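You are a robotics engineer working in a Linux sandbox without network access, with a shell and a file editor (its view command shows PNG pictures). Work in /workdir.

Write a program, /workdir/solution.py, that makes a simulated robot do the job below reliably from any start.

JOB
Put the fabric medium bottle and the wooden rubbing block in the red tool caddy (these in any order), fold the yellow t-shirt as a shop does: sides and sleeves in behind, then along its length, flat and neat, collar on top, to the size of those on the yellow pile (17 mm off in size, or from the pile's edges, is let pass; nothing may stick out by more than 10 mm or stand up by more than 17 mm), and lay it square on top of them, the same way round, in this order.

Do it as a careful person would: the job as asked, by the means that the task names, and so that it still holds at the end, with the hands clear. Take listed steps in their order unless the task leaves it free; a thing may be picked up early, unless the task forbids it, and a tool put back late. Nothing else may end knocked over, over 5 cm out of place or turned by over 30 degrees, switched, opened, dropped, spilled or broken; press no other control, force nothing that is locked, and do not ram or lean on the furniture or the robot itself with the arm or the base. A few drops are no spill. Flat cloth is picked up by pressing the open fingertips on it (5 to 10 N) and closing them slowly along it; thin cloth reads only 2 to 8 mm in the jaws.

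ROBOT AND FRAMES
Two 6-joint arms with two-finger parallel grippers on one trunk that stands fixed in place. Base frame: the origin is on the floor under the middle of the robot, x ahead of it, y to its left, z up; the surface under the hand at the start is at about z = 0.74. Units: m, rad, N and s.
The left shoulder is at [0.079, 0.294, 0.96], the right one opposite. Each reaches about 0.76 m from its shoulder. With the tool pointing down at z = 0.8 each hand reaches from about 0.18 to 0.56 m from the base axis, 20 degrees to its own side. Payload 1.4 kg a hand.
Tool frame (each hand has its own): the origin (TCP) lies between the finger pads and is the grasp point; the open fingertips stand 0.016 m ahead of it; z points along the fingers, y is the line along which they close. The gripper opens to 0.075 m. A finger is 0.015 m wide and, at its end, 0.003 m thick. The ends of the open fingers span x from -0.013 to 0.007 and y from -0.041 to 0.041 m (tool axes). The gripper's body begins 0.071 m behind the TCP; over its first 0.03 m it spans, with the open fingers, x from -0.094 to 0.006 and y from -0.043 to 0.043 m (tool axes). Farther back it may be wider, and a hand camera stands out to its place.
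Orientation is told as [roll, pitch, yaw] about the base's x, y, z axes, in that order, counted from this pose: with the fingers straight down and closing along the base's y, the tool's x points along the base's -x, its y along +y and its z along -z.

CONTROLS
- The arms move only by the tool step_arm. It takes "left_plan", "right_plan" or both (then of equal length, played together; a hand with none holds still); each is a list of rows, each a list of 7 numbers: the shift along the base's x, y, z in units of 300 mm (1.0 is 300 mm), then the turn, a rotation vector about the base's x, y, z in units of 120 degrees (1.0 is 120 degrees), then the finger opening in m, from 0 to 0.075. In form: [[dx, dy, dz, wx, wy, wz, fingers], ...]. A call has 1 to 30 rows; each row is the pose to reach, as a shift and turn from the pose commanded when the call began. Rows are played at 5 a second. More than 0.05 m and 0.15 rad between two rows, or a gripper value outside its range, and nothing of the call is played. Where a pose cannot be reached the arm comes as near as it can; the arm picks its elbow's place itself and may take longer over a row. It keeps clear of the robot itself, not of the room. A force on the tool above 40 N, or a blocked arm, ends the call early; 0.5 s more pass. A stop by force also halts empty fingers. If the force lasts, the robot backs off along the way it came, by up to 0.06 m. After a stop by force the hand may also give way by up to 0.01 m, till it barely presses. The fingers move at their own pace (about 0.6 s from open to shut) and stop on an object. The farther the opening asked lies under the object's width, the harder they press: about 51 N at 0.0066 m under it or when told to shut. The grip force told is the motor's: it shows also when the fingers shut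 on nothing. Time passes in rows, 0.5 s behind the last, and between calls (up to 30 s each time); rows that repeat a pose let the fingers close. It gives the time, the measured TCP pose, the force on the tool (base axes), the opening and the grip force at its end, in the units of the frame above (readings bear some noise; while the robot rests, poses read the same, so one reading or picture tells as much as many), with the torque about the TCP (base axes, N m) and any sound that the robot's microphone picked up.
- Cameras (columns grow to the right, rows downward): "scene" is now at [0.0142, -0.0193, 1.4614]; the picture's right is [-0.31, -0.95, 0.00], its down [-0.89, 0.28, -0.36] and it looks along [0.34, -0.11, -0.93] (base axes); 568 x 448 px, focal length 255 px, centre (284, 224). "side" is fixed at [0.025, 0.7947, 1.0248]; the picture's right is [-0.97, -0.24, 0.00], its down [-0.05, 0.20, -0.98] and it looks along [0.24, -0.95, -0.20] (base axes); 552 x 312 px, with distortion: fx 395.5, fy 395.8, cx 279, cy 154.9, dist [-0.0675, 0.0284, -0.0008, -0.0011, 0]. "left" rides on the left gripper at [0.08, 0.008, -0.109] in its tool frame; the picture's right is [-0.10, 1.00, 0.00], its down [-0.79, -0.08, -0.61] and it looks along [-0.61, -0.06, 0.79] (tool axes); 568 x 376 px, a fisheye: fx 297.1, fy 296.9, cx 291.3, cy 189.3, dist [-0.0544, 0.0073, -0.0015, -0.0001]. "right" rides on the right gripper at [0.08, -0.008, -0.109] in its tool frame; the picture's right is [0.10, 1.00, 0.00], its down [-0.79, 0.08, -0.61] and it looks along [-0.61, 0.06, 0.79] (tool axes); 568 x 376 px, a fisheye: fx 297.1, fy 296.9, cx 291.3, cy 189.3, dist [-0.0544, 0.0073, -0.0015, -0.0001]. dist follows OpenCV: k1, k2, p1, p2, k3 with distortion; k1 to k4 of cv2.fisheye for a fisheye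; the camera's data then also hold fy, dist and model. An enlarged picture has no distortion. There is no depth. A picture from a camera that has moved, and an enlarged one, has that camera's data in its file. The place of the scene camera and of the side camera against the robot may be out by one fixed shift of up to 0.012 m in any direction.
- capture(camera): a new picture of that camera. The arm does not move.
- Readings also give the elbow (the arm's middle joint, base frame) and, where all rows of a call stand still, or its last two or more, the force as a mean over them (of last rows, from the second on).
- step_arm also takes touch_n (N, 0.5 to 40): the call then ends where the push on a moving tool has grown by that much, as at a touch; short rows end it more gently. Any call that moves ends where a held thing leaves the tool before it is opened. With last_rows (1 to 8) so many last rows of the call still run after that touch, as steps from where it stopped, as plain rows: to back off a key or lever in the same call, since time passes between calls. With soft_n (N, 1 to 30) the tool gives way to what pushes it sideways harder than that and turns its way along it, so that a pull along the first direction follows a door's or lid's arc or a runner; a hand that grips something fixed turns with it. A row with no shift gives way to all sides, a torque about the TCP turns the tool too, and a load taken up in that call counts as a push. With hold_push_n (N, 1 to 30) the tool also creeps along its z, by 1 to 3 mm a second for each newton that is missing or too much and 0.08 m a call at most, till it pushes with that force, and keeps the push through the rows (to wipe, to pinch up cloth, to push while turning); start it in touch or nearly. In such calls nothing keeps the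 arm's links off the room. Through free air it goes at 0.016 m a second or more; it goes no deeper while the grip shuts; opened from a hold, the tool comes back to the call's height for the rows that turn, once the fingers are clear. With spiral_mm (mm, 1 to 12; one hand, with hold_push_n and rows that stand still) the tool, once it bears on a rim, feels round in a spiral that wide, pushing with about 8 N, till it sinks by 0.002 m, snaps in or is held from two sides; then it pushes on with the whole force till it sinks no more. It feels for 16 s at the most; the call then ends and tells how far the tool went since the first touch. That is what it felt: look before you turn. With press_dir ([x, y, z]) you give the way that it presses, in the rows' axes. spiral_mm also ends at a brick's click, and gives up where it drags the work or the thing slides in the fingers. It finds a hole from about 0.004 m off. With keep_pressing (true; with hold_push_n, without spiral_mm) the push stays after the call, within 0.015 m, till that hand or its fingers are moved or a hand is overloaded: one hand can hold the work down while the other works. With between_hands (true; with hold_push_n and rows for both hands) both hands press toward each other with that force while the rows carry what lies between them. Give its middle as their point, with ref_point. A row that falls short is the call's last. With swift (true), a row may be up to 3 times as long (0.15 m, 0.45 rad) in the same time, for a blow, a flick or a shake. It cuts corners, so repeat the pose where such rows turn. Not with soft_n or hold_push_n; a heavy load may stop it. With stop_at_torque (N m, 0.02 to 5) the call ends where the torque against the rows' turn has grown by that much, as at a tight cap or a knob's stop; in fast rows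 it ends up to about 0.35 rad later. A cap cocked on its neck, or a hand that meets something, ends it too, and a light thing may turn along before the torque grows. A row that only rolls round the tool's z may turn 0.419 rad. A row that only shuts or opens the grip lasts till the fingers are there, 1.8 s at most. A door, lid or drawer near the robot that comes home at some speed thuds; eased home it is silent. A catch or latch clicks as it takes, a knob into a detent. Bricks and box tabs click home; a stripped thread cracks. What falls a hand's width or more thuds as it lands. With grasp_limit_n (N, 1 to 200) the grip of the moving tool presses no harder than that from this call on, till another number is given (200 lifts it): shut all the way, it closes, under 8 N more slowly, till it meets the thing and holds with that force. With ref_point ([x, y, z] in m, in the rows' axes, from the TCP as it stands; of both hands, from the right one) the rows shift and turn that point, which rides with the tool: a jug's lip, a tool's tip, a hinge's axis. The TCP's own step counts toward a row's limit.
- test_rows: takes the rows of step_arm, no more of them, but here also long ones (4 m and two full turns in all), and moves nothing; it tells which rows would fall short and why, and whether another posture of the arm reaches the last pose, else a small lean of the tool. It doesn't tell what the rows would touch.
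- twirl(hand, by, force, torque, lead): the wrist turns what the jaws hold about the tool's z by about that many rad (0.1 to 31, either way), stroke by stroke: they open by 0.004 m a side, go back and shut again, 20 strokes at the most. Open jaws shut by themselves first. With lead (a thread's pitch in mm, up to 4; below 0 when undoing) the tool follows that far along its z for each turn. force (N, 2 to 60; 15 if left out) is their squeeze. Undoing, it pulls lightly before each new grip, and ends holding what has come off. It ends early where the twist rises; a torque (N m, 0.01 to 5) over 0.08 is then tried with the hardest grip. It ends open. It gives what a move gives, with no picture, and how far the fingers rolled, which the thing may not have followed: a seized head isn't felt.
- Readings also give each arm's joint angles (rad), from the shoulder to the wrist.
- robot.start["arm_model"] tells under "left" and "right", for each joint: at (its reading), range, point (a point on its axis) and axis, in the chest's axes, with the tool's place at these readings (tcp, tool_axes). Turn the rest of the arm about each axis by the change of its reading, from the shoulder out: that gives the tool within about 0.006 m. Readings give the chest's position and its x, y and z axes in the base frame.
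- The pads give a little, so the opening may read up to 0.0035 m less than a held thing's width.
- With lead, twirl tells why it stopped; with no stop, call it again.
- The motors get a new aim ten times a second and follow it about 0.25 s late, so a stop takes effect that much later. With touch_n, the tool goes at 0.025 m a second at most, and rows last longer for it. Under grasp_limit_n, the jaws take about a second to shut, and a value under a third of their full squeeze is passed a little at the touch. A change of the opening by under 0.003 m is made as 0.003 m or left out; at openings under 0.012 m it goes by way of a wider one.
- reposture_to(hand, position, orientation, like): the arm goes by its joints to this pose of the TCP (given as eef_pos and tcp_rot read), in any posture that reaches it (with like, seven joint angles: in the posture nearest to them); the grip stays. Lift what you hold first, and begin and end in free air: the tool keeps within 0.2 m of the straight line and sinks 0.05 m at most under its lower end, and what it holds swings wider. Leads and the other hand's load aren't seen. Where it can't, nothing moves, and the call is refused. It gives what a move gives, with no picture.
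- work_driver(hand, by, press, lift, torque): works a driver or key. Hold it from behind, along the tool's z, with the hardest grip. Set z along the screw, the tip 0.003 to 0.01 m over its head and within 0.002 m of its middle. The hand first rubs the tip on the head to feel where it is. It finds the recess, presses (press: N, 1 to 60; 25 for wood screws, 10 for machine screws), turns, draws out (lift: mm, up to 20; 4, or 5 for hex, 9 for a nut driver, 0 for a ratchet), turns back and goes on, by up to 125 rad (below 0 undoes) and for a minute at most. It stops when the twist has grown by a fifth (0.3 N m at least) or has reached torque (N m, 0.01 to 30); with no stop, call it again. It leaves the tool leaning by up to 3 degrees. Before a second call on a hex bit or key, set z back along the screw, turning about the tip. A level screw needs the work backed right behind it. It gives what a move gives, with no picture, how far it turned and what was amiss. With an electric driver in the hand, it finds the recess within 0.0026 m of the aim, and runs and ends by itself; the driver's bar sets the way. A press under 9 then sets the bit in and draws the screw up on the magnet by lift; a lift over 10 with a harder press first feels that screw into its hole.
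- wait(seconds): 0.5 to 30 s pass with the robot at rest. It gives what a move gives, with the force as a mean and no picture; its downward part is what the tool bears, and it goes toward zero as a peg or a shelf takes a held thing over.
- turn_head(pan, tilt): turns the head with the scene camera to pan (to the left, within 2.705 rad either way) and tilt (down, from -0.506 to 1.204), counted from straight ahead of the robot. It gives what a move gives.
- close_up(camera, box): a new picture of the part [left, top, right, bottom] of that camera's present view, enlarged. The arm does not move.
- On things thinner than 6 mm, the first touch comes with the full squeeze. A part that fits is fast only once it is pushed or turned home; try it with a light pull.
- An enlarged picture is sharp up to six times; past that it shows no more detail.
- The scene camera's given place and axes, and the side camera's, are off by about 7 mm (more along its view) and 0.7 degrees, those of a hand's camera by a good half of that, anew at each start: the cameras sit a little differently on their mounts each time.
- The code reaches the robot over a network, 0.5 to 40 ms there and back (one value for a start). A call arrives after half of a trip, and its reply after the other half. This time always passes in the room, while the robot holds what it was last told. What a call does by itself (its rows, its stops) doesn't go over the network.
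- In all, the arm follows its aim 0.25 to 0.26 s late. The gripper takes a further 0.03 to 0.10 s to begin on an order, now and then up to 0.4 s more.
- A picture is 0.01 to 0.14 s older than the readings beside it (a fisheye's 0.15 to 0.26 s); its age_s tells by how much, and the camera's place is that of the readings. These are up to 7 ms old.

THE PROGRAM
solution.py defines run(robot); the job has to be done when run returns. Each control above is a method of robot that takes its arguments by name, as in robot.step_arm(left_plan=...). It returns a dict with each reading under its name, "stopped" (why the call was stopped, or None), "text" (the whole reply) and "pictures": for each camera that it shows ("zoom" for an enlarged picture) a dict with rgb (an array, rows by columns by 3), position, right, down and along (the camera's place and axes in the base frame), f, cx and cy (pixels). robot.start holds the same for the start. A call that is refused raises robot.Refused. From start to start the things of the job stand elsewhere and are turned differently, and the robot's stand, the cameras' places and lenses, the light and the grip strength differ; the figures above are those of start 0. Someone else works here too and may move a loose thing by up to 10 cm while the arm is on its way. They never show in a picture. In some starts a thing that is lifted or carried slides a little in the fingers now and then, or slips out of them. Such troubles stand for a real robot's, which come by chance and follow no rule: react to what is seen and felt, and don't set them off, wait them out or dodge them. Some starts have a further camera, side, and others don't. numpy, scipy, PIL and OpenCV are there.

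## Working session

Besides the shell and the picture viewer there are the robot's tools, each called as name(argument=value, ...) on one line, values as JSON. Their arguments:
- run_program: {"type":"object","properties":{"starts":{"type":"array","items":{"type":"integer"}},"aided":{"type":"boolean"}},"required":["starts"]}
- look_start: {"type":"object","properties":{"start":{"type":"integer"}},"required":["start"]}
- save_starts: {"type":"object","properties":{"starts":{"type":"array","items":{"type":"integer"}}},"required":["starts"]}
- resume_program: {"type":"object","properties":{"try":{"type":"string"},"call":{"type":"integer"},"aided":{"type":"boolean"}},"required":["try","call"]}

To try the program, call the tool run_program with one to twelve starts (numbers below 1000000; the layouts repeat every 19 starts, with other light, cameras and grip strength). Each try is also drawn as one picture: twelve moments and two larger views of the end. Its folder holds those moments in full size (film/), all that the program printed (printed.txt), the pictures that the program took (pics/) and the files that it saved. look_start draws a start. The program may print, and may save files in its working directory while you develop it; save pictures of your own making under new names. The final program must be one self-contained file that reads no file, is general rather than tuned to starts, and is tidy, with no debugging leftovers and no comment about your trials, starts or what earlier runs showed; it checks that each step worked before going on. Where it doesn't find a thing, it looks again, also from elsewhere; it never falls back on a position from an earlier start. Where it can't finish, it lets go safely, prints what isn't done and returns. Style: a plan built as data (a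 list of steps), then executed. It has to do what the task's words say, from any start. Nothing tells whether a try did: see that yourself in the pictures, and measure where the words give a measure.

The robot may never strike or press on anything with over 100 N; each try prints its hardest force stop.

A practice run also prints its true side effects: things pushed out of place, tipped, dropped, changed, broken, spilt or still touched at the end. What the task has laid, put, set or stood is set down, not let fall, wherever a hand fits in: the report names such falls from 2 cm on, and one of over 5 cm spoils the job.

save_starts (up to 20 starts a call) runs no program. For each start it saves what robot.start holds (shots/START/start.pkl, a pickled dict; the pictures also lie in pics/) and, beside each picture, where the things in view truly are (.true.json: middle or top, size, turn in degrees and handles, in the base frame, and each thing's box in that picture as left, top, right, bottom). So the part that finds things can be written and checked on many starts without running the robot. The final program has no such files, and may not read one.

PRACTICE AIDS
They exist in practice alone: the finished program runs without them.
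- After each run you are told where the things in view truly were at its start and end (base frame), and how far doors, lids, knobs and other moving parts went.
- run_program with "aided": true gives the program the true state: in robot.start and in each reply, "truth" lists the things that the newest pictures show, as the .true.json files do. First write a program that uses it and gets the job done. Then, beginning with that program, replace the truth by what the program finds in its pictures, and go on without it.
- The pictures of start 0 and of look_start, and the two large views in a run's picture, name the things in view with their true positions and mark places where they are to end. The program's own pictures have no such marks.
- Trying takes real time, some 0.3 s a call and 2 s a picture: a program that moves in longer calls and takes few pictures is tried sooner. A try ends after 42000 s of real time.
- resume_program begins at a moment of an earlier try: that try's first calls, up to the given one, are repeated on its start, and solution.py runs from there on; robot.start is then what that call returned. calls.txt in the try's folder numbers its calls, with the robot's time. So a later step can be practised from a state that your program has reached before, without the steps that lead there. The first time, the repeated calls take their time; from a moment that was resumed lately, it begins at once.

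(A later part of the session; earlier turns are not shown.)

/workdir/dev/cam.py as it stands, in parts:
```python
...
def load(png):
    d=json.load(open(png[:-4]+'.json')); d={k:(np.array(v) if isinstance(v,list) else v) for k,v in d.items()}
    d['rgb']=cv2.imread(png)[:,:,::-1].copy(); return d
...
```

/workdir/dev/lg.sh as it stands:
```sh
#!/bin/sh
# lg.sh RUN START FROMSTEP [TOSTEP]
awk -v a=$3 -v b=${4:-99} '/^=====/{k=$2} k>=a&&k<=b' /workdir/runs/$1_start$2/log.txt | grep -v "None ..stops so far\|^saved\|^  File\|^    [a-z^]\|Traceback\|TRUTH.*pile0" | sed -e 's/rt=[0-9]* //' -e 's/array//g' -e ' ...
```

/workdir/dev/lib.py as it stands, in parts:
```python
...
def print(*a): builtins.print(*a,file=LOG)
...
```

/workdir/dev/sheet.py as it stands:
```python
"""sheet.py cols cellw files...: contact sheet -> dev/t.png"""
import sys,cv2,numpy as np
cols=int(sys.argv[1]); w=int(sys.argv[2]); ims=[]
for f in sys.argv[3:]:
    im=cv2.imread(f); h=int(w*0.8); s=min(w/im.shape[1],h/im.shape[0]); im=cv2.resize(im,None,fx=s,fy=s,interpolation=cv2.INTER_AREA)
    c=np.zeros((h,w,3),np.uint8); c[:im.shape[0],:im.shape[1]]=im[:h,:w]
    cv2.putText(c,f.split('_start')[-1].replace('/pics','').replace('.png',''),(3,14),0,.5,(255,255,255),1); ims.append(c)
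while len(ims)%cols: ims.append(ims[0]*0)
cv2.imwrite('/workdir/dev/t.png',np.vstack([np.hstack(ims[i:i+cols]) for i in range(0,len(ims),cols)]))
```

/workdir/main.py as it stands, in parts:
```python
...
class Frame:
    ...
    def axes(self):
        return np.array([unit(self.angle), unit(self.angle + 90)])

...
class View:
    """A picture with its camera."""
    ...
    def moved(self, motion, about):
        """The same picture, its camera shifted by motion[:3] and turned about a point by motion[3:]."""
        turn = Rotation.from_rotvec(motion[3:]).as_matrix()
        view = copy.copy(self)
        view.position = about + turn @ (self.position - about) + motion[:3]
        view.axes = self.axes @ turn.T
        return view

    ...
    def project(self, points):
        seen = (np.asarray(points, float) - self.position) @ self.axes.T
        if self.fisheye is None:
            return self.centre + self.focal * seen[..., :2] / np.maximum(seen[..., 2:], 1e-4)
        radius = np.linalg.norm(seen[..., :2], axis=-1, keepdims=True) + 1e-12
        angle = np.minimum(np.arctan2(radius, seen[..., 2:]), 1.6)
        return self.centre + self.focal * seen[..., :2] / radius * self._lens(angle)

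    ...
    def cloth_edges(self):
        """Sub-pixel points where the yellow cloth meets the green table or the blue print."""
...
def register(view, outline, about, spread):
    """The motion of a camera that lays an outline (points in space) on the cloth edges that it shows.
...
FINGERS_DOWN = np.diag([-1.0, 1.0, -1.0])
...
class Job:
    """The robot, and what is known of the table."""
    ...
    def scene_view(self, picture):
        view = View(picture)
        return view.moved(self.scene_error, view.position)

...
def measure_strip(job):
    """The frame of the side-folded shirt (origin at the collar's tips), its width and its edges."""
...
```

View /workdir/dev/t.png

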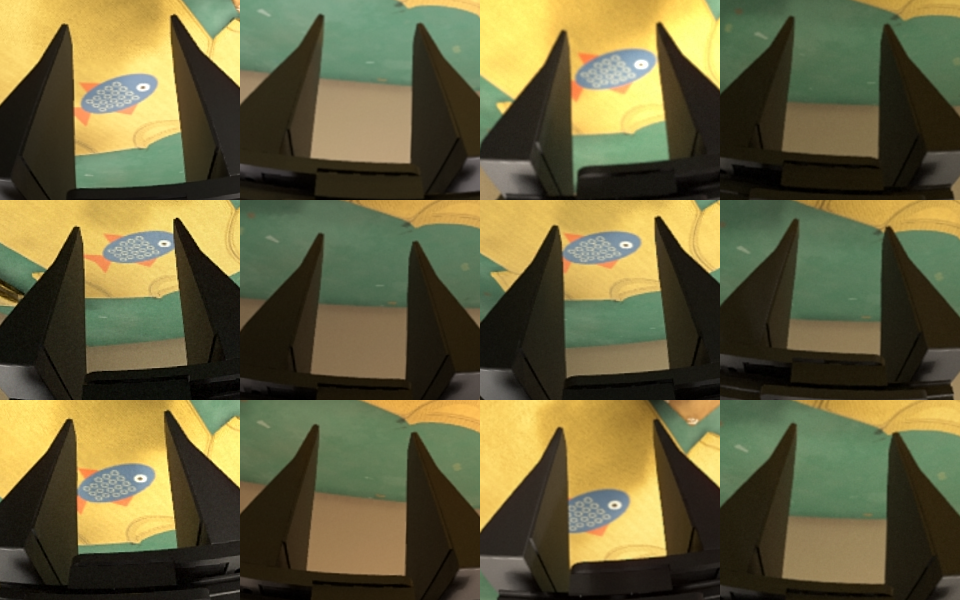

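```bash
cd /workdir; cat > dev/an31.py <<'EOF'
import sys,glob,pickle,os; sys.path[:0]=['/workdir/dev','/workdir']
from cam import load
from main import *
np.set_printoptions(precision=1,suppress=True,linewidth=200)
def fingertip_pixel(view, guess, reach=32):
    left, top = (guess - reach).astype(int)
    light = np.exp(view.light[top:top + 2 * reach, left:left + 2 * reach])
    dark = np.percentile(light, 6)
    labels, _ = ndimage.label(light < dark + 0.45 * (np.percentile(light[:reach//2], 25) - dark))
    rows, columns = np.nonzero(labels == np.bincount(labels[-1], minlength=2)[1:].argmax() + 1)
    return np.array([left + columns[rows < rows.min() + 3].mean(), top + rows.min()]) + 0.5 if len(rows) else guess
def mount(view,tcp,R,w):
    tips=np.array([tcp+R@[.007,s*(w/2+.0015),.016] for s in(1,-1)])
    g=view.project(tips); seen=np.array([fingertip_pixel(view,p) for p in g])
    J=np.stack([(view.project(tips-.001*a)-g).ravel()/.001 for a in R.T],1)
    m=np.linalg.solve(J.T@J+np.eye(3)/.004**2,J.T@(seen-g).ravel())
    return m,(seen-g).ravel()-J@m
A=[]
for s in range(19):
    st=pickle.load(open(f'shots/{s}/start.pkl','rb'))
    for h,n in(('left','011'),('right','012')):
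        R=Rotation.from_euler('xyz',st[h+'_tcp_rot']).as_matrix()@FINGERS_DOWN; tcp=np.array(st[h+'_eef_pos']); v=View(st['pictures'][h])
        m,res=mount(v,tcp,R,st[h+'_width']); out=[s,h[0],m*1e3,res]
        fs=sorted(glob.glob(f'runs/0[12]?_start{s}/pics/{n}_{h}.png'))
        if fs and int(fs[-1][5:8])>=16:
            v2=View(load(fs[-1])); R2=v2.axes.T@v.axes@R; t2=v2.position+v2.axes.T@v.axes@(tcp-v.position)
            m2,res2=mount(v2,t2,R2,.045); out+=[m2*1e3,res2]; A.append(m2*1e3)
        print(*out)
print(np.mean(A,0),np.std(A,0),len(A))
EOF
python3 dev/an31.py
```

```text
0 l [ 1.4 -1.1 -4. ] [-0.2  0.8  0.2 -0.8] [ 0.9 -1.  -3.5] [-0.3  0.4  0.3 -0.5]
0 r [ 2.3 -1.3 -2.7] [-0.2 -0.3  0.2  0.4] [ 1.6 -1.2 -1.5] [-0.2  0.5  0.3 -0.5]
1 l [  5.8  -9.2 -15.9] [-0.4  8.3  0.2 -8.6] [-0.8 -3.8  3.8] [ 0.4  0.1 -0.3 -0. ]
1 r [ 1.2 -0.1  3.3] [ 0.1  0.6 -0.1 -0.5] [1.1 0.1 3.6] [ 0.3 -0.5 -0.3  0.6]
2 l [-4.2 -4.   9.1] [ 0.7 -0.3 -0.5  0.4] [-3.3 -3.6  7.7] [ 0.8 -0.3 -0.7  0.4]
2 r [ 3.1 -0.1 -4. ] [-0.3 -0.2  0.3  0.3] [ 2.6  0.  -2.6] [-0.4  0.1  0.3 -0. ]
3 l [-14.4  -0.3   9.4] [  0.  -16.2   0.8  16.3]
3 r [ 0.5 -0.4 -1. ] [-0.  -0.4  0.1  0.4]
4 l [  0.2   6.1 -14. ] [-1.1 -4.7  1.2  4.6] [-7.5 -1.1  4.2] [ 0.7 -0.3 -0.7  0.2]
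4 r [ 6.9  2.3 -4.2] [-0.4 -1.   0.3  1.1] [ 6.4  2.4 -3.8] [-0.7  0.2  0.6 -0.1]
5 l [ -8.1 -10.   22.9] [ 1.4 -4.5 -0.9  4.7]
5 r [ 1.3 -0.9  0.9] [-0.1  1.   0.1 -0.9]
6 l [-9.  -3.6 -5.2] [ -0.5 -11.    1.3  10.9]
6 r [-3.5 -0.8  4.8] [ 0.4 -0.3 -0.4  0.3]
7 l [-11.1  -7.   12. ] [ -0.2 -23.5   1.7  23.9]
7 r [ 1.4 -6.2  2.4] [ 0.2 -0.5  0.   0.5]
8 l [2.6 0.6 6.8] [ 0.3  0.6 -0.3 -0.4] [2.6 0.7 6.2] [ 0.4  0.1 -0.4  0. ]
8 r [-0.5 -0.  -1.6] [-0.1  0.   0.1 -0.1] [-0.4  0.1 -1.1] [-0.  -0.6  0.   0.5]
9 l [-9.  -0.3 16.3] [ 1.2  0.3 -1.2 -0.3] [-8.4 -0.2 14.3] [ 1.6  0.1 -1.6 -0. ]
9 r [-3.2 -4.3  3.4] [ 0.4 -0.4 -0.2  0.4] [-2.9 -4.2  2.6] [ 0.4  0.2 -0.2 -0.2]
10 l [-28.8  -5.1  22.5] [ 1.9 -3.9 -1.7  3.6] [-1.1 -2.1  1. ] [ 0.2  0.1 -0.1 -0.1]
10 r [3.4 2.7 0. ] [-0.2  0.8  0.1 -0.7] [2.7 2.9 0.8] [-0.2  1.1  0.1 -1. ]
11 l [ 2.2 -1.8  2.3] [ 0.1 -0.6  0.   0.7] [ 2.1 -1.7  1.9] [ 0.1  0.  -0.   0.1]
11 r [3.2 1.9 3.4] [ 0.   0.2 -0.1 -0.1] [4.  2.5 1. ] [-0.1 -0.9 -0.   1. ]
12 l [-15.6 -11.5  16.8] [  0.8 -14.2   0.3  14.4] [ 1.4 -4.   1.6] [ 0.2  0.5 -0.1 -0.5]
12 r [-1.5 -0.6  9.2] [ 0.5  0.4 -0.5 -0.2] [-1.2 -0.7  8.6] [ 0.8  0.4 -0.7 -0.2]
13 l [-3.8  0.5  1.2] [ 0.1 -0.8 -0.1  0.7] [-3.6  0.6  1. ] [ 0.2  0.2 -0.3 -0.3]
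13 r [ 1.6 -1.3  4.4] [ 0.3 -0.5 -0.2  0.6] [ 1.7 -1.3  4.2] [ 0.3 -0.6 -0.3  0.7]
14 l [-2.  -3.7  6. ] [ 0.4 -0.4 -0.3  0.4] [-1.7 -3.5  5.5] [ 0.6 -0.4 -0.5  0.4]
14 r [-5.4 -8.8 21.3] [ 1.8 -3.  -1.3  3.2] [ 24.1   3.6 -37.6] [ -3.1 -13.2   3.3  13. ]
15 l [-18.2 -10.3  14.3] [  0.8 -13.3   0.2  13.4] [-3.3 -4.4  2.5] [ 0.5  0.  -0.3 -0.1]
15 r [-1.6  3.1  2.6] [ 0.2 -0.5 -0.3  0.5] [-1.2  3.2  2. ] [ 0.2 -0.6 -0.3  0.6]
16 l [-10.1  -2.8   5.5] [ -0.5 -20.1   1.6  20.3] [-0.3 -2.5  8.2] [ 0.7 -0.4 -0.6  0.5]
16 r [-6.2  5.2  5.5] [ 0.5 -0.2 -0.6  0.1] [-5.6  5.3  4.7] [ 0.6 -0.2 -0.8  0.1]
17 l [-13.2 -11.1  10.6] [  0.1 -18.6   1.2  18.8] [ 3.2 -5.6  1.8] [ 0.1  0.3  0.  -0.2]
17 r [ 0.2  1.7 -0.8] [-0.  -0.4 -0.   0.3] [ 0.2  1.7 -0.8] [-0.  -0.5  0.   0.5]
18 l [-6.7 -2.8 -1.9] [ -0.8 -17.8   1.9  18. ]
18 r [-1.4 -1.4  5. ] [ 0.3  0.3 -0.3 -0.3]
[ 0.5 -0.6  1.3] [5.6 2.7 8.4] 28
```

```bash
cd /workdir; W=190 dev/lg.sh 021 4 2 2 | grep -v "hardest\|park" | head -32; ls runs/021_start4/pics | grep png | tr '\n' ' '
```

```text
===== 2 put the block in the caddy
#41 look<look_for close_up
 > find_caddy Frame(origin=([0.499 , 0.2383]), angle=0.0)
 > look_for Frame(origin=([0.5626, 0.1312]), angle=6.709836959838867)
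#43 t=43.0 move<hover_over n=11 L p=[0.5773 0.1279 0.8256] e=[ 8 -2 1] lean=[ 6 18 0] F=[-6.4, 1.8, -0.2] w=0.064 g=0.1
#44 sight<left_hand_view capture
 > register (([-0.0007, 0.0124, 0.0012, 0.0064, 0.0162, 0.038 ]), 384)
 > hover_over Frame(origin=([0.5642, 0.1302]), angle=8.130102157592773)
#46 t=44.7 move<pick_up n=2 L p=[0.5648 0.1311 0.8017] e=[-7 1 2] lean=[ 8 17 0] F=[-1.2, 0.8, 2.7] w=0.064 g=0.1
#47 t=45.4 settle<pick_up n=1 L p=[0.5762 0.1281 0.8009] e=[ 0 -2 1] lean=[ 8 18 -1] F=[-12.1, 5.2, -0.3] w=0.064 g=0.1
#48 t=46.1 settle<pick_up n=1 L p=[0.5692 0.1304 0.796 ] e=[-4 -1 -3] lean=[ 8 17 0] F=[11.7, -4.6, -0.7] w=0.064 g=0.2
#49 t=48.0 pick_up<put_in_caddy n=5 L p=[0.5699 0.1349 0.7855] e=[0 0 0] lean=[ 8 18 1] F=[6.8, -2.9, 4.0] w=0.064 g=0.0
 ! stopped in row 4 (left hand): the force on the tool changed by as much as was asked; the commanded pose now lies on the row's line, as far along as the tool got 
#50 t=48.7 grip<set_down_and_clear n=1 L p=[0.5713 0.1331 0.7861] e=[ 1 -2 1] lean=[ 8 18 0] F=[-11.6, 3.7, 1.1] w=0.064 g=0.0
#54 look<look_for close_up
 > find_caddy Frame(origin=([0.499 , 0.2383]), angle=0.0)
 > look_for Frame(origin=([0.5611, 0.1314]), angle=7.125016689300537)
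#56 t=55.6 move<hover_over n=11 L p=[0.5724 0.1298 0.8271] e=[4 0 2] lean=[ 7 18 -3] F=[-7.9, 3.4, 0.2] w=0.064 g=0.1
#57 sight<left_hand_view capture
 > register (([0.0018, 0.0003, 0.0003, 0.0212, 0.0324, 0.0246]), 408)
 > hover_over Frame(origin=([0.5657, 0.1318]), angle=6.340191841125488)
#59 t=57.1 move<pick_up n=2 L p=[0.5681 0.1305 0.8016] e=[-5 0 2] lean=[ 7 17 0] F=[-1.2, 0.7, 1.5] w=0.064 g=0.0
#60 t=57.8 settle<pick_up n=1 L p=[0.5785 0.1282 0.8019] e=[ 2 -2 2] lean=[ 7 18 -1] F=[-10.4, 4.2, 0.5] w=0.064 g=0.1
#61 t=58.5 settle<pick_up n=1 L p=[0.5686 0.1317 0.7962] e=[-4 -1 -3] lean=[ 7 17 0] F=[11.3, -4.7, -1.1] w=0.064 g=0.0
#62 t=60.4 pick_up<put_in_caddy n=5 L p=[0.5695 0.1346 0.7859] e=[0 0 0] lean=[ 6 17 1] F=[-5.3, 1.6, 1.6] w=0.064 g=0.1
 ! stopped in row 4 (left hand): the force on the tool changed by as much as was asked; the commanded pose now lies on the row's line, as far along as the tool got 
#63 t=61.1 grip<set_down_and_clear n=1 L p=[0.5696 0.1345 0.786 ] e=[0 0 0] lean=[ 6 17 1] F=[-5.5, 0.5, 0.9] w=0.064 g=0.1
#67 look<look_for close_up
 > find_caddy Frame(origin=([0.499 , 0.2383]), angle=0.0)
 > look_for Frame(origin=([0.5632, 0.1319]), angle=6.911227226257324)
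#69 t=68.2 move<hover_over n=11 L p=[0.5766 0.1306 0.8287] e=[6 0 4] lean=[ 6 18 -3] F=[-7.1, 3.2, 0.3] w=0.064 g=0.0
#70 sight<left_hand_view capture
000_left.png 000_right.png 000_scene.png 000_side.png 007_scene.png 008_zoom.png 011_left.png 012_right.png 018_scene.png 019_zoom.png 020_zoom.png 023_left.png 036_left.png 045_zoom.png 046_zoom.png 050_left.png 062_zoom.png 065_left.png 077_zoom.png 080_left.png 092_zoom.png 095_left.png 107_zoom.png 110_left.png 122_zoom.png 125_left.png 140_zoom.png 
```

```bash
cd /workdir; W=200 dev/lg.sh 021 10 7 7 | grep -v "hardest\|park\|capture\|close_up" | cut -c1-200; python3 dev/sheet.py 3 520 runs/021_start10/pics/{238_side,244_side,256_side,239_zoom,245_zoom,255_zoom}.png
```

```text
===== 7 fold the shirt along its length and lay it on the pile
 > side_line (Frame(origin=([0.2443, 0.0235]), angle=np.float64(-7.589677581167368)), np.float64(0.002640627128836725))
 > side_line (Frame(origin=([ 0.2211, -0.1508]), angle=np.float64(-7.601990931335895)), np.float64(0.0014162293188775845))
 > measure_strip (Frame(origin=([ 0.677 , -0.1229]), angle=np.float64(-7.5958342562516314)), np.float64(0.17586923996406964))
#186 t=209.7 move<home_in n=21 L p=[ 0.2558 -0.2601 0.8411] e=[-4 1 -1] lean=[-98 37 0] F=[-1.2, 1.6, 2.6] w=0.06 g=0.1
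#186 t=209.7 move<home_in n=21 R p=[ 0.2578 -0.3789 0.8434] e=[-1 2 1] lean=[72 33 4] F=[-1.8, 2.1, 0.5] w=0.06 g=0.0
 > register (([-0.0052, 0.0076, -0.0042, 0.0487, 0.0499, -0.0103]), 408)
 > register (([-0.0019, 0.0083, -0.0072, -0.0341, 0.0283, 0.0075]), 350)
#190 t=213.1 move<home_in n=9 L p=[ 0.4416 -0.0364 0.8087] e=[-4 5 -1] lean=[-97 36 -1] F=[-0.3, 0.2, 2.4] w=0.045 g=0.1
#190 t=213.1 move<home_in n=9 R p=[ 0.4288 -0.1405 0.809 ] e=[-4 0 -1] lean=[77 32 1] F=[-6.3, -1.2, 1.3] w=0.045 g=0.1
 > register (([-0.012 , -0. , 0.0037, 0.0807, 0.0429, 0.0257]), 1000)
 > register (([ 0.0011, 0.0014, -0.0064, -0.0984, 0.0914, -0.139 ]), 534)
#194 t=215.3 move<home_in n=2 L p=[ 0.4471 -0.0432 0.8096] e=[-3 4 -2] lean=[-98 36 0] F=[-1.1, 0.4, 2.4] w=0.045 g=0.1
#194 t=215.3 move<home_in n=2 R p=[ 0.4372 -0.1403 0.812 ] e=[1 1 1] lean=[77 32 0] F=[-6.0, -0.5, -0.1] w=0.045 g=0.1
 > register (([0.0013, 0.001 , 0.0026, 0.0798, 0.0188, 0.0343]), 1220)
 > register (([-0.0116, 0.0061, -0.0063, -0.0955, 0.0583, -0.1726]), 590)
#198 t=217.5 move<home_in n=2 L p=[ 0.4444 -0.0416 0.8076] e=[-4 4 -4] lean=[-98 36 -1] F=[3.1, -2.9, 0.2] w=0.045 g=0.1
#198 t=217.5 move<home_in n=2 R p=[ 0.4323 -0.1419 0.8097] e=[1 0 1] lean=[77 32 0] F=[-7.0, -0.3, 0.0] w=0.045 g=0.0
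 > register (([-0.0033, 0.0026, -0.0024, 0.0926, 0.0314, 0.035 ]), 1154)
 > register (([-0.0035, -0.0008, 0.0021, -0.1171, 0.0491, -0.1743]), 604)
#201 t=220.0 pinch<fold_onto_pile n=3 L p=[ 0.444 -0.0434 0.7624] e=[-6 2 -2] lean=[-98 37 2] F=[0.3, 0.3, 2.5] w=0.045 g=0.1
#201 t=220.0 pinch<fold_onto_pile n=3 R p=[ 0.4269 -0.1415 0.7605] e=[-5 -1 1] lean=[78 31 0] F=[0.1, 0.1, 2.4] w=0.045 g=0.0
#202 t=221.2 touch_down<pinch n=3 L p=[ 0.4463 -0.0453 0.7561] e=[-4 0 6] lean=[-97 37 3] F=[-1.1, 0.6, 5.7] w=0.045 g=0.1
#202 t=221.2 touch_down<pinch n=3 R p=[ 0.4296 -0.1404 0.7547] e=[-2 0 6] lean=[78 32 -1] F=[-0.3, -0.6, 2.8] w=0.045 g=0.1
#203 t=222.3 touch_down<pinch n=3 L p=[ 0.446 -0.0458 0.7548] e=[-4 -1 6] lean=[-98 38 3] F=[-7.4, 5.7, 8.0] w=0.045 g=0.1
#203 t=222.3 touch_down<pinch n=3 R p=[ 0.4297 -0.1407 0.7478] e=[-2 0 6] lean=[78 32 -1] F=[-0.8, -0.4, 2.7] w=0.045 g=0.1
#204 t=223.4 touch_down<pinch n=3 R p=[ 0.4296 -0.1408 0.7428] e=[-2 0 6] lean=[78 32 -1] F=[-6.4, -1.7, 12.1] w=0.0447 g=0.1
#205 t=224.6 touch_down<pinch n=3 R p=[ 0.4295 -0.1409 0.7483] e=[-2 -1 6] lean=[78 32 -1] F=[-5.6, -1.2, 6.8] w=0.0447 g=0.1
held {'left': ([-0.2356, 0.0427]), 'right': ([-0.2425, -0.0467])} {'left': ([-0.0026, 0.0106, -0.005 ]), 'right': ([-0.0156, 0.0229, -0.0029])} {'left': ([ 0.0062, 0.0147, -0.0076]), 'right': ([-0.003
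#206 t=226.3 grip<pinch n=1 L p=[ 0.4491 -0.0494 0.7496] e=[-1 -4 6] lean=[-98 38 4] F=[-5.0, 4.2, 8.2] w=0.0051 g=38.6
#206 t=226.3 grip<pinch n=1 R p=[ 0.4305 -0.1371 0.7489] e=[-1 3 6] lean=[78 33 -1] F=[-0.4, -1.4, 7.9] w=0.0024 g=50.6
HOOK lifted
#208 t=229.2 move<carry_cloth n=11 L p=[ 0.4492 -0.0486 1.0121] e=[ 0 1 -5] lean=[-97 42 9] F=[11.1, -5.3, 4.2] w=0.0051 g=38.9
#208 t=229.2 move<carry_cloth n=11 R p=[ 0.432 -0.1364 1.0201] e=[1 1 3] lean=[78 33 -2] F=[-6.8, -0.9, -5.3] w=0.0024 g=51.2
TRUTH lifted yellow t-shirt {'centre': [0.452, -0.099, 0.911], 'corners': [[0.393, -0.171, 0.827], [0.495, -0.213, 0.828], [0.507, -0.025, 0.805], [0.409, -0.009, 0.827]], 'top_z': 1.031, 'own_corners
TRUTH lifted pile {'centre': [0.362, -0.318, 0.771], 'yaw': -90.0, 'tilt': 0}
#212 t=235.7 move<carry_cloth n=18 L p=[ 0.4864 -0.2758 0.9899] e=[-1 2 -4] lean=[-86 78 21] F=[-8.4, 9.4, -0.8] w=0.0048 g=37.0
#212 t=235.7 move<carry_cloth n=18 R p=[ 0.4777 -0.3732 0.9943] e=[0 1 3] lean=[ 78 32 -11] F=[-8.5, 3.2, -4.8] w=0.0021 g=50.5
HOOK laid
#213 t=240.0 move<carry_cloth n=18 L p=[ 0.2622 -0.277 0.8089] e=[2 0 0] lean=[-97 39 1] F=[4.1, -6.3, 1.9] w=0.0048 g=36.5
#213 t=240.0 move<carry_cloth n=18 R p=[ 0.247 -0.3734 0.8079] e=[-3 0 1] lean=[73 30 3] F=[3.1, -4.1, -1.5] w=0.0021 g=51.2
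TRUTH laid yellow t-shirt {'centre': [0.35, -0.329, 0.796], 'corners': [[0.244, -0.39, 0.799], [0.434, -0.448, 0.769], [0.476, -0.26, 0.795], [0.266, -0.235, 0.794]], 'top_z': 0.827, 'own_corners': [[
TRUTH laid pile {'centre': [0.362, -0.318, 0.771], 'yaw': -90.0, 'tilt': 0}
#217 t=241.4 move<let_go n=1 L p=[ 0.2522 -0.2764 0.8056] e=[ 0 0 -3] lean=[-98 39 0] F=[6.5, -12.7, -0.8] w=0.024 g=0.2
#217 t=241.4 move<let_go n=1 R p=[ 0.2411 -0.3716 0.8087] e=[0 2 2] lean=[72 29 3] F=[2.1, -3.3, -0.4] w=0.0243 g=0.0
#219 t=242.3 move<let_go n=2 L p=[ 0.2419 -0.2787 0.8343] e=[-2 -2 -5] lean=[-98 40 0] F=[0.4, -0.1, -2.8] w=0.0237 g=0.2
#219 t=242.3 move<let_go n=2 R p=[ 0.237 -0.3744 0.8366] e=[ 3 -1 0] lean=[72 26 2] F=[-0.3, 0.2, -3.4] w=0.0243 g=0.0
offsets {'left': ([ 0.0062, 0.0147, -0.0076]), 'right': ([-0.0036, 0.0246, -0.0045])}
TRUTH (last seen) yellow t-shirt {'centre': [0.349, -0.329, 0.796], 'corners': [[0.242, -0.396, 0.807], [0.435, -0.446, 0.768], [0.47, -0.252, 0.789], [0.253, -0.24, 0.803]], 'top_z': 0.82, 'own_corne
TRUTH (last seen) pile {'centre': [0.362, -0.318, 0.771], 'yaw': -90.0, 'tilt': 0}
TRUTH after7 yellow t-shirt {'centre': [0.349, -0.329, 0.796], 'corners': [[0.242, -0.396, 0.807], [0.435, -0.446, 0.768], [0.47, -0.252, 0.789], [0.253, -0.24, 0.803]], 'top_z': 0.82, 'own_corners': 
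TRUTH after7 pile {'centre': [0.362, -0.318, 0.771], 'yaw': -90.0, 'tilt': 0}
```

View /workdir/dev/t.png

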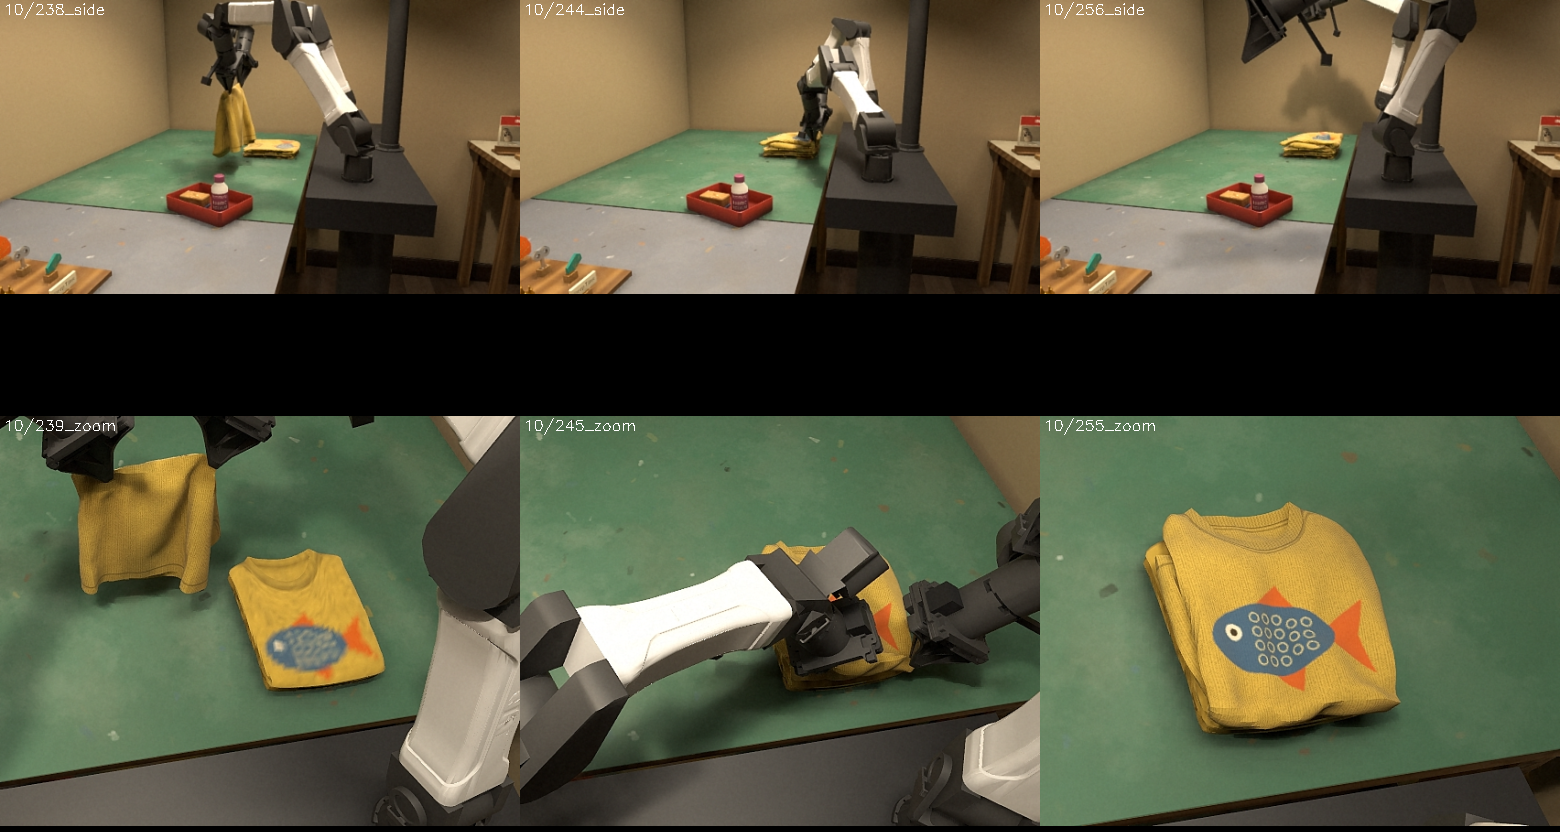

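```bash
cd /workdir; grep -n "ASIDE" runs/01[678]_start4/main_used.py runs/01[678]_start4/solution.py runs/016_start10/solution.py | cut -c1-200 | head -12; grep -l "===== [0-9]* fold the shirt along" runs/*/log.txt; ls runs/017_start4/pics | grep png | tail -14 | tr '\n' ' '; grep -A60 "fold the shirt along" runs/017_start4/log.txt | grep "grip\|TRUTH.*yellow\|held" | sed -e 's/array//g' -e 's/  */ /g' | cut -c1-260
```

```text
runs/014_start4/log.txt
runs/017_start18/log.txt
runs/017_start4/log.txt
runs/021_start10/log.txt
runs/021_start14/log.txt
runs/021_start9/log.txt
080_right.png 095_zoom.png 096_zoom.png 099_right.png 110_zoom.png 111_zoom.png 115_left.png 116_right.png 119_left.png 120_right.png 136_zoom.png 149_zoom.png 162_zoom.png 163_zoom.png #106 t=127.0 rt=1180 grip<pinch n=1 L p=[ 0.4592 -0.0246 0.7482] e=[-4 -1 6] lean=[-86 26 -1] F=[3.9, -2.0, 8.9] w=0.0072 g=11.8
#106 t=127.0 rt=1180 grip<pinch n=1 R p=[ 0.4524 -0.1585 0.746 ] e=[-2 3 6] lean=[73 26 1] F=[-3.1, -0.4, 8.0] w=0.0065 g=5.8
TRUTH (last seen) yellow t-shirt {'centre': [0.391, -0.297, 0.794], 'corners': [[0.274, -0.228, 0.786], [0.302, -0.386, 0.798], [0.503, -0.385, 0.805], [0.458, -0.17, 0.773]], 'top_z': 0.817, 'own_corners': [[0.465, -0.242, 0.791], [0.479, -0.363, 0.785], [0.4
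TRUTH (last seen) yellow t-shirt {'centre': [0.417, -0.451, 0.793], 'corners': [[0.314, -0.362, 0.787], [0.314, -0.523, 0.798], [0.513, -0.555, 0.805], [0.509, -0.346, 0.771]], 'top_z': 0.816, 'own_corners': [[0.5, -0.409, 0.789], [0.493, -0.53, 0.785], [0.494
```

```bash
cd /workdir; python3 dev/sheet.py 3 500 runs/017_start4/pics/{111_zoom,136_zoom,163_zoom}.png runs/021_start10/pics/{215_right,220_right,218_left}.png; grep -n "FOLD_\|LAYING\|aside\|0\.065\|0\.07" dev/src_old/* dev/main_018.py 2>/dev/null | grep -i "fold\|laying" | cut -c1-190 | head
```

```text
dev/src_old/f_fold.py:164:             for inset in np.arange(SHOULDER_INSET, 0.07, 0.004))
dev/src_old/f_fold.py:177:    collar = np.mean([u[(side * v > 0) & (side * v < 0.07)].max() for side in (1, -1)])
dev/src_old/f_fold.py:199:        goal = Frame(np.array([max(0.36, job.table_edge + 0.075), 0.0]), job.pile.angle)
dev/src_old/f_fold.py:227:    box = box_round(pile.at(PRINT_ON_PILE), 0.075)
dev/src_old/f_fold.py:229:    oval = oval[np.linalg.norm((pile.local(oval) - PRINT_ON_PILE) / [0.042, 0.07], axis=1) < 1]
dev/src_old/f_fold.py:258:        pose = Pose(raised(point, TABLE_Z + 0.012), np.array([job.pile_home.angle - 90, pitch, 0]), 0.075)
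dev/src_old/f_fold.py:294:        touch = np.clip(pushed[1] - home.local(marker.at(slip))[1], 0.075, 0.12)
```

View /workdir/dev/t.png

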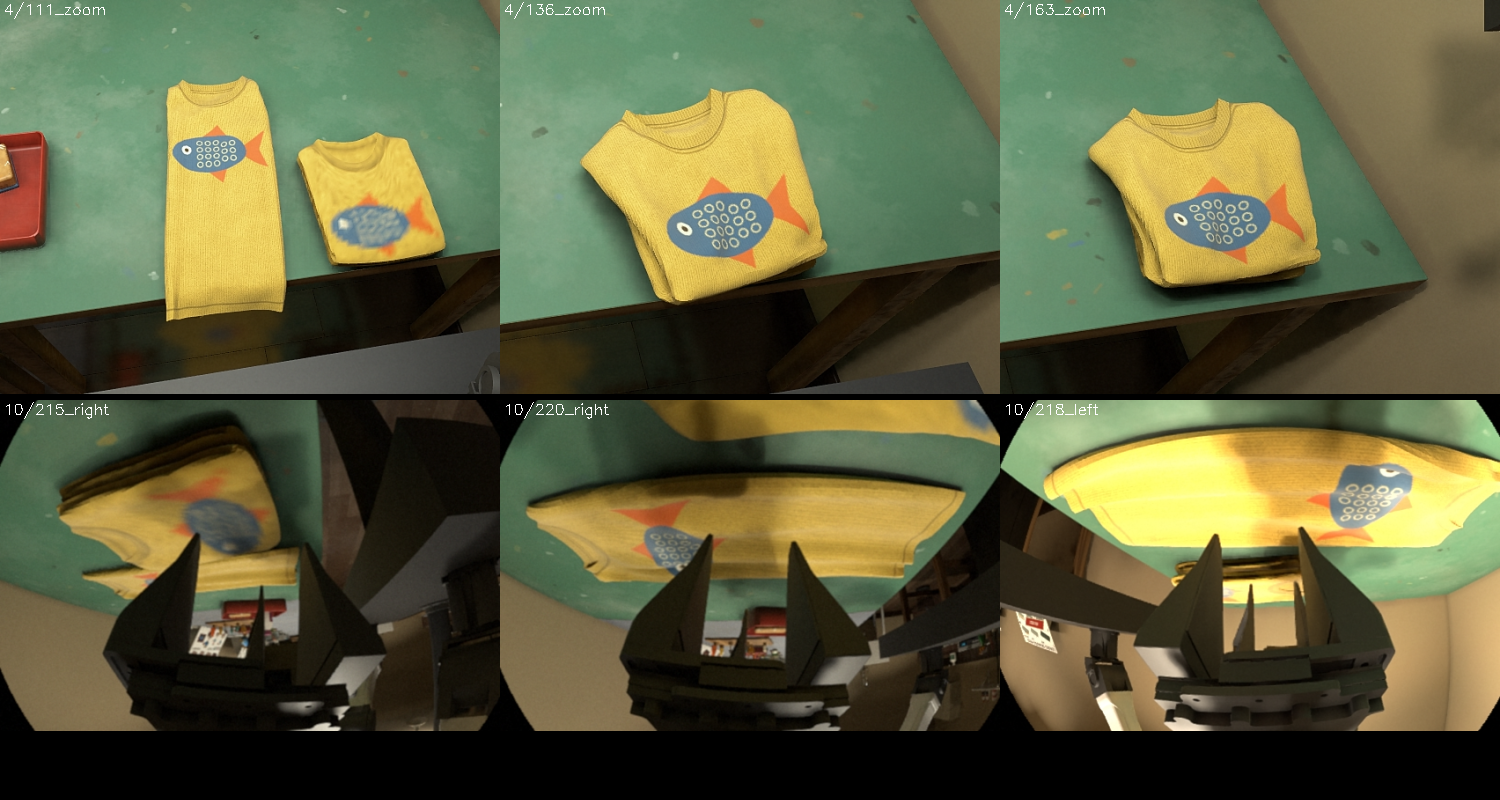

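```bash
cd /workdir; cat > dev/an32.py <<'EOF'
import sys,glob,pickle,os; sys.path[:0]=['/workdir/dev','/workdir']
from cam import load
import main as M
from main import *
np.set_printoptions(precision=3,suppress=True,linewidth=200)
R='runs/021_start10/'
d=pickle.load(open(R+'state6.pkl','rb')); job=Job.__new__(Job); job.__dict__.update(d)
job.look=lambda box: job.scene_view(load(R+'pics/211_zoom.png'))
strip,w,outline=measure_strip(job); print(strip,w,len(outline),job.arms.offset)
ims=[]
for f,h,tip in(('220_right','right',(.4288,-.1405,.809)),('218_left','left',(.4416,-.0364,.8087))):
    p=load(R+f'pics/{f}.png'); v=View(p); v.position=v.position+job.arms.offset[h]; tip=np.array(tip)
    m,n=register(v,outline,tip,[0.008, 0.008, 0.006, 0.04, 0.04, 0.04]); print(m,n)
    im=cv2.resize(p['rgb'][:230],None,fx=2.2,fy=2.2)
    for q in v.cloth_edges(): cv2.circle(im,tuple((q*2.2).astype(int)),1,(255,0,255),-1)
    for q in v.moved(m,tip).project(outline): cv2.circle(im,tuple((q*2.2).astype(int)),1,(0,255,255),-1)
    ims.append(im)
cv2.imwrite('dev/t.png',np.vstack(ims)[...,::-1])
EOF
python3 dev/an32.py
```

```text
Frame(origin=array([ 0.677, -0.123]), angle=np.float64(-7.5958342562516314)) 0.17586923996406964 998 {'left': array([ 0.011,  0.007, -0.003]), 'right': array([-0.002,  0.016,  0.003])}
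[ 0.001  0.001 -0.006 -0.098  0.091 -0.139] 534
[-0.012  0.     0.004  0.081  0.043  0.026] 1000
```

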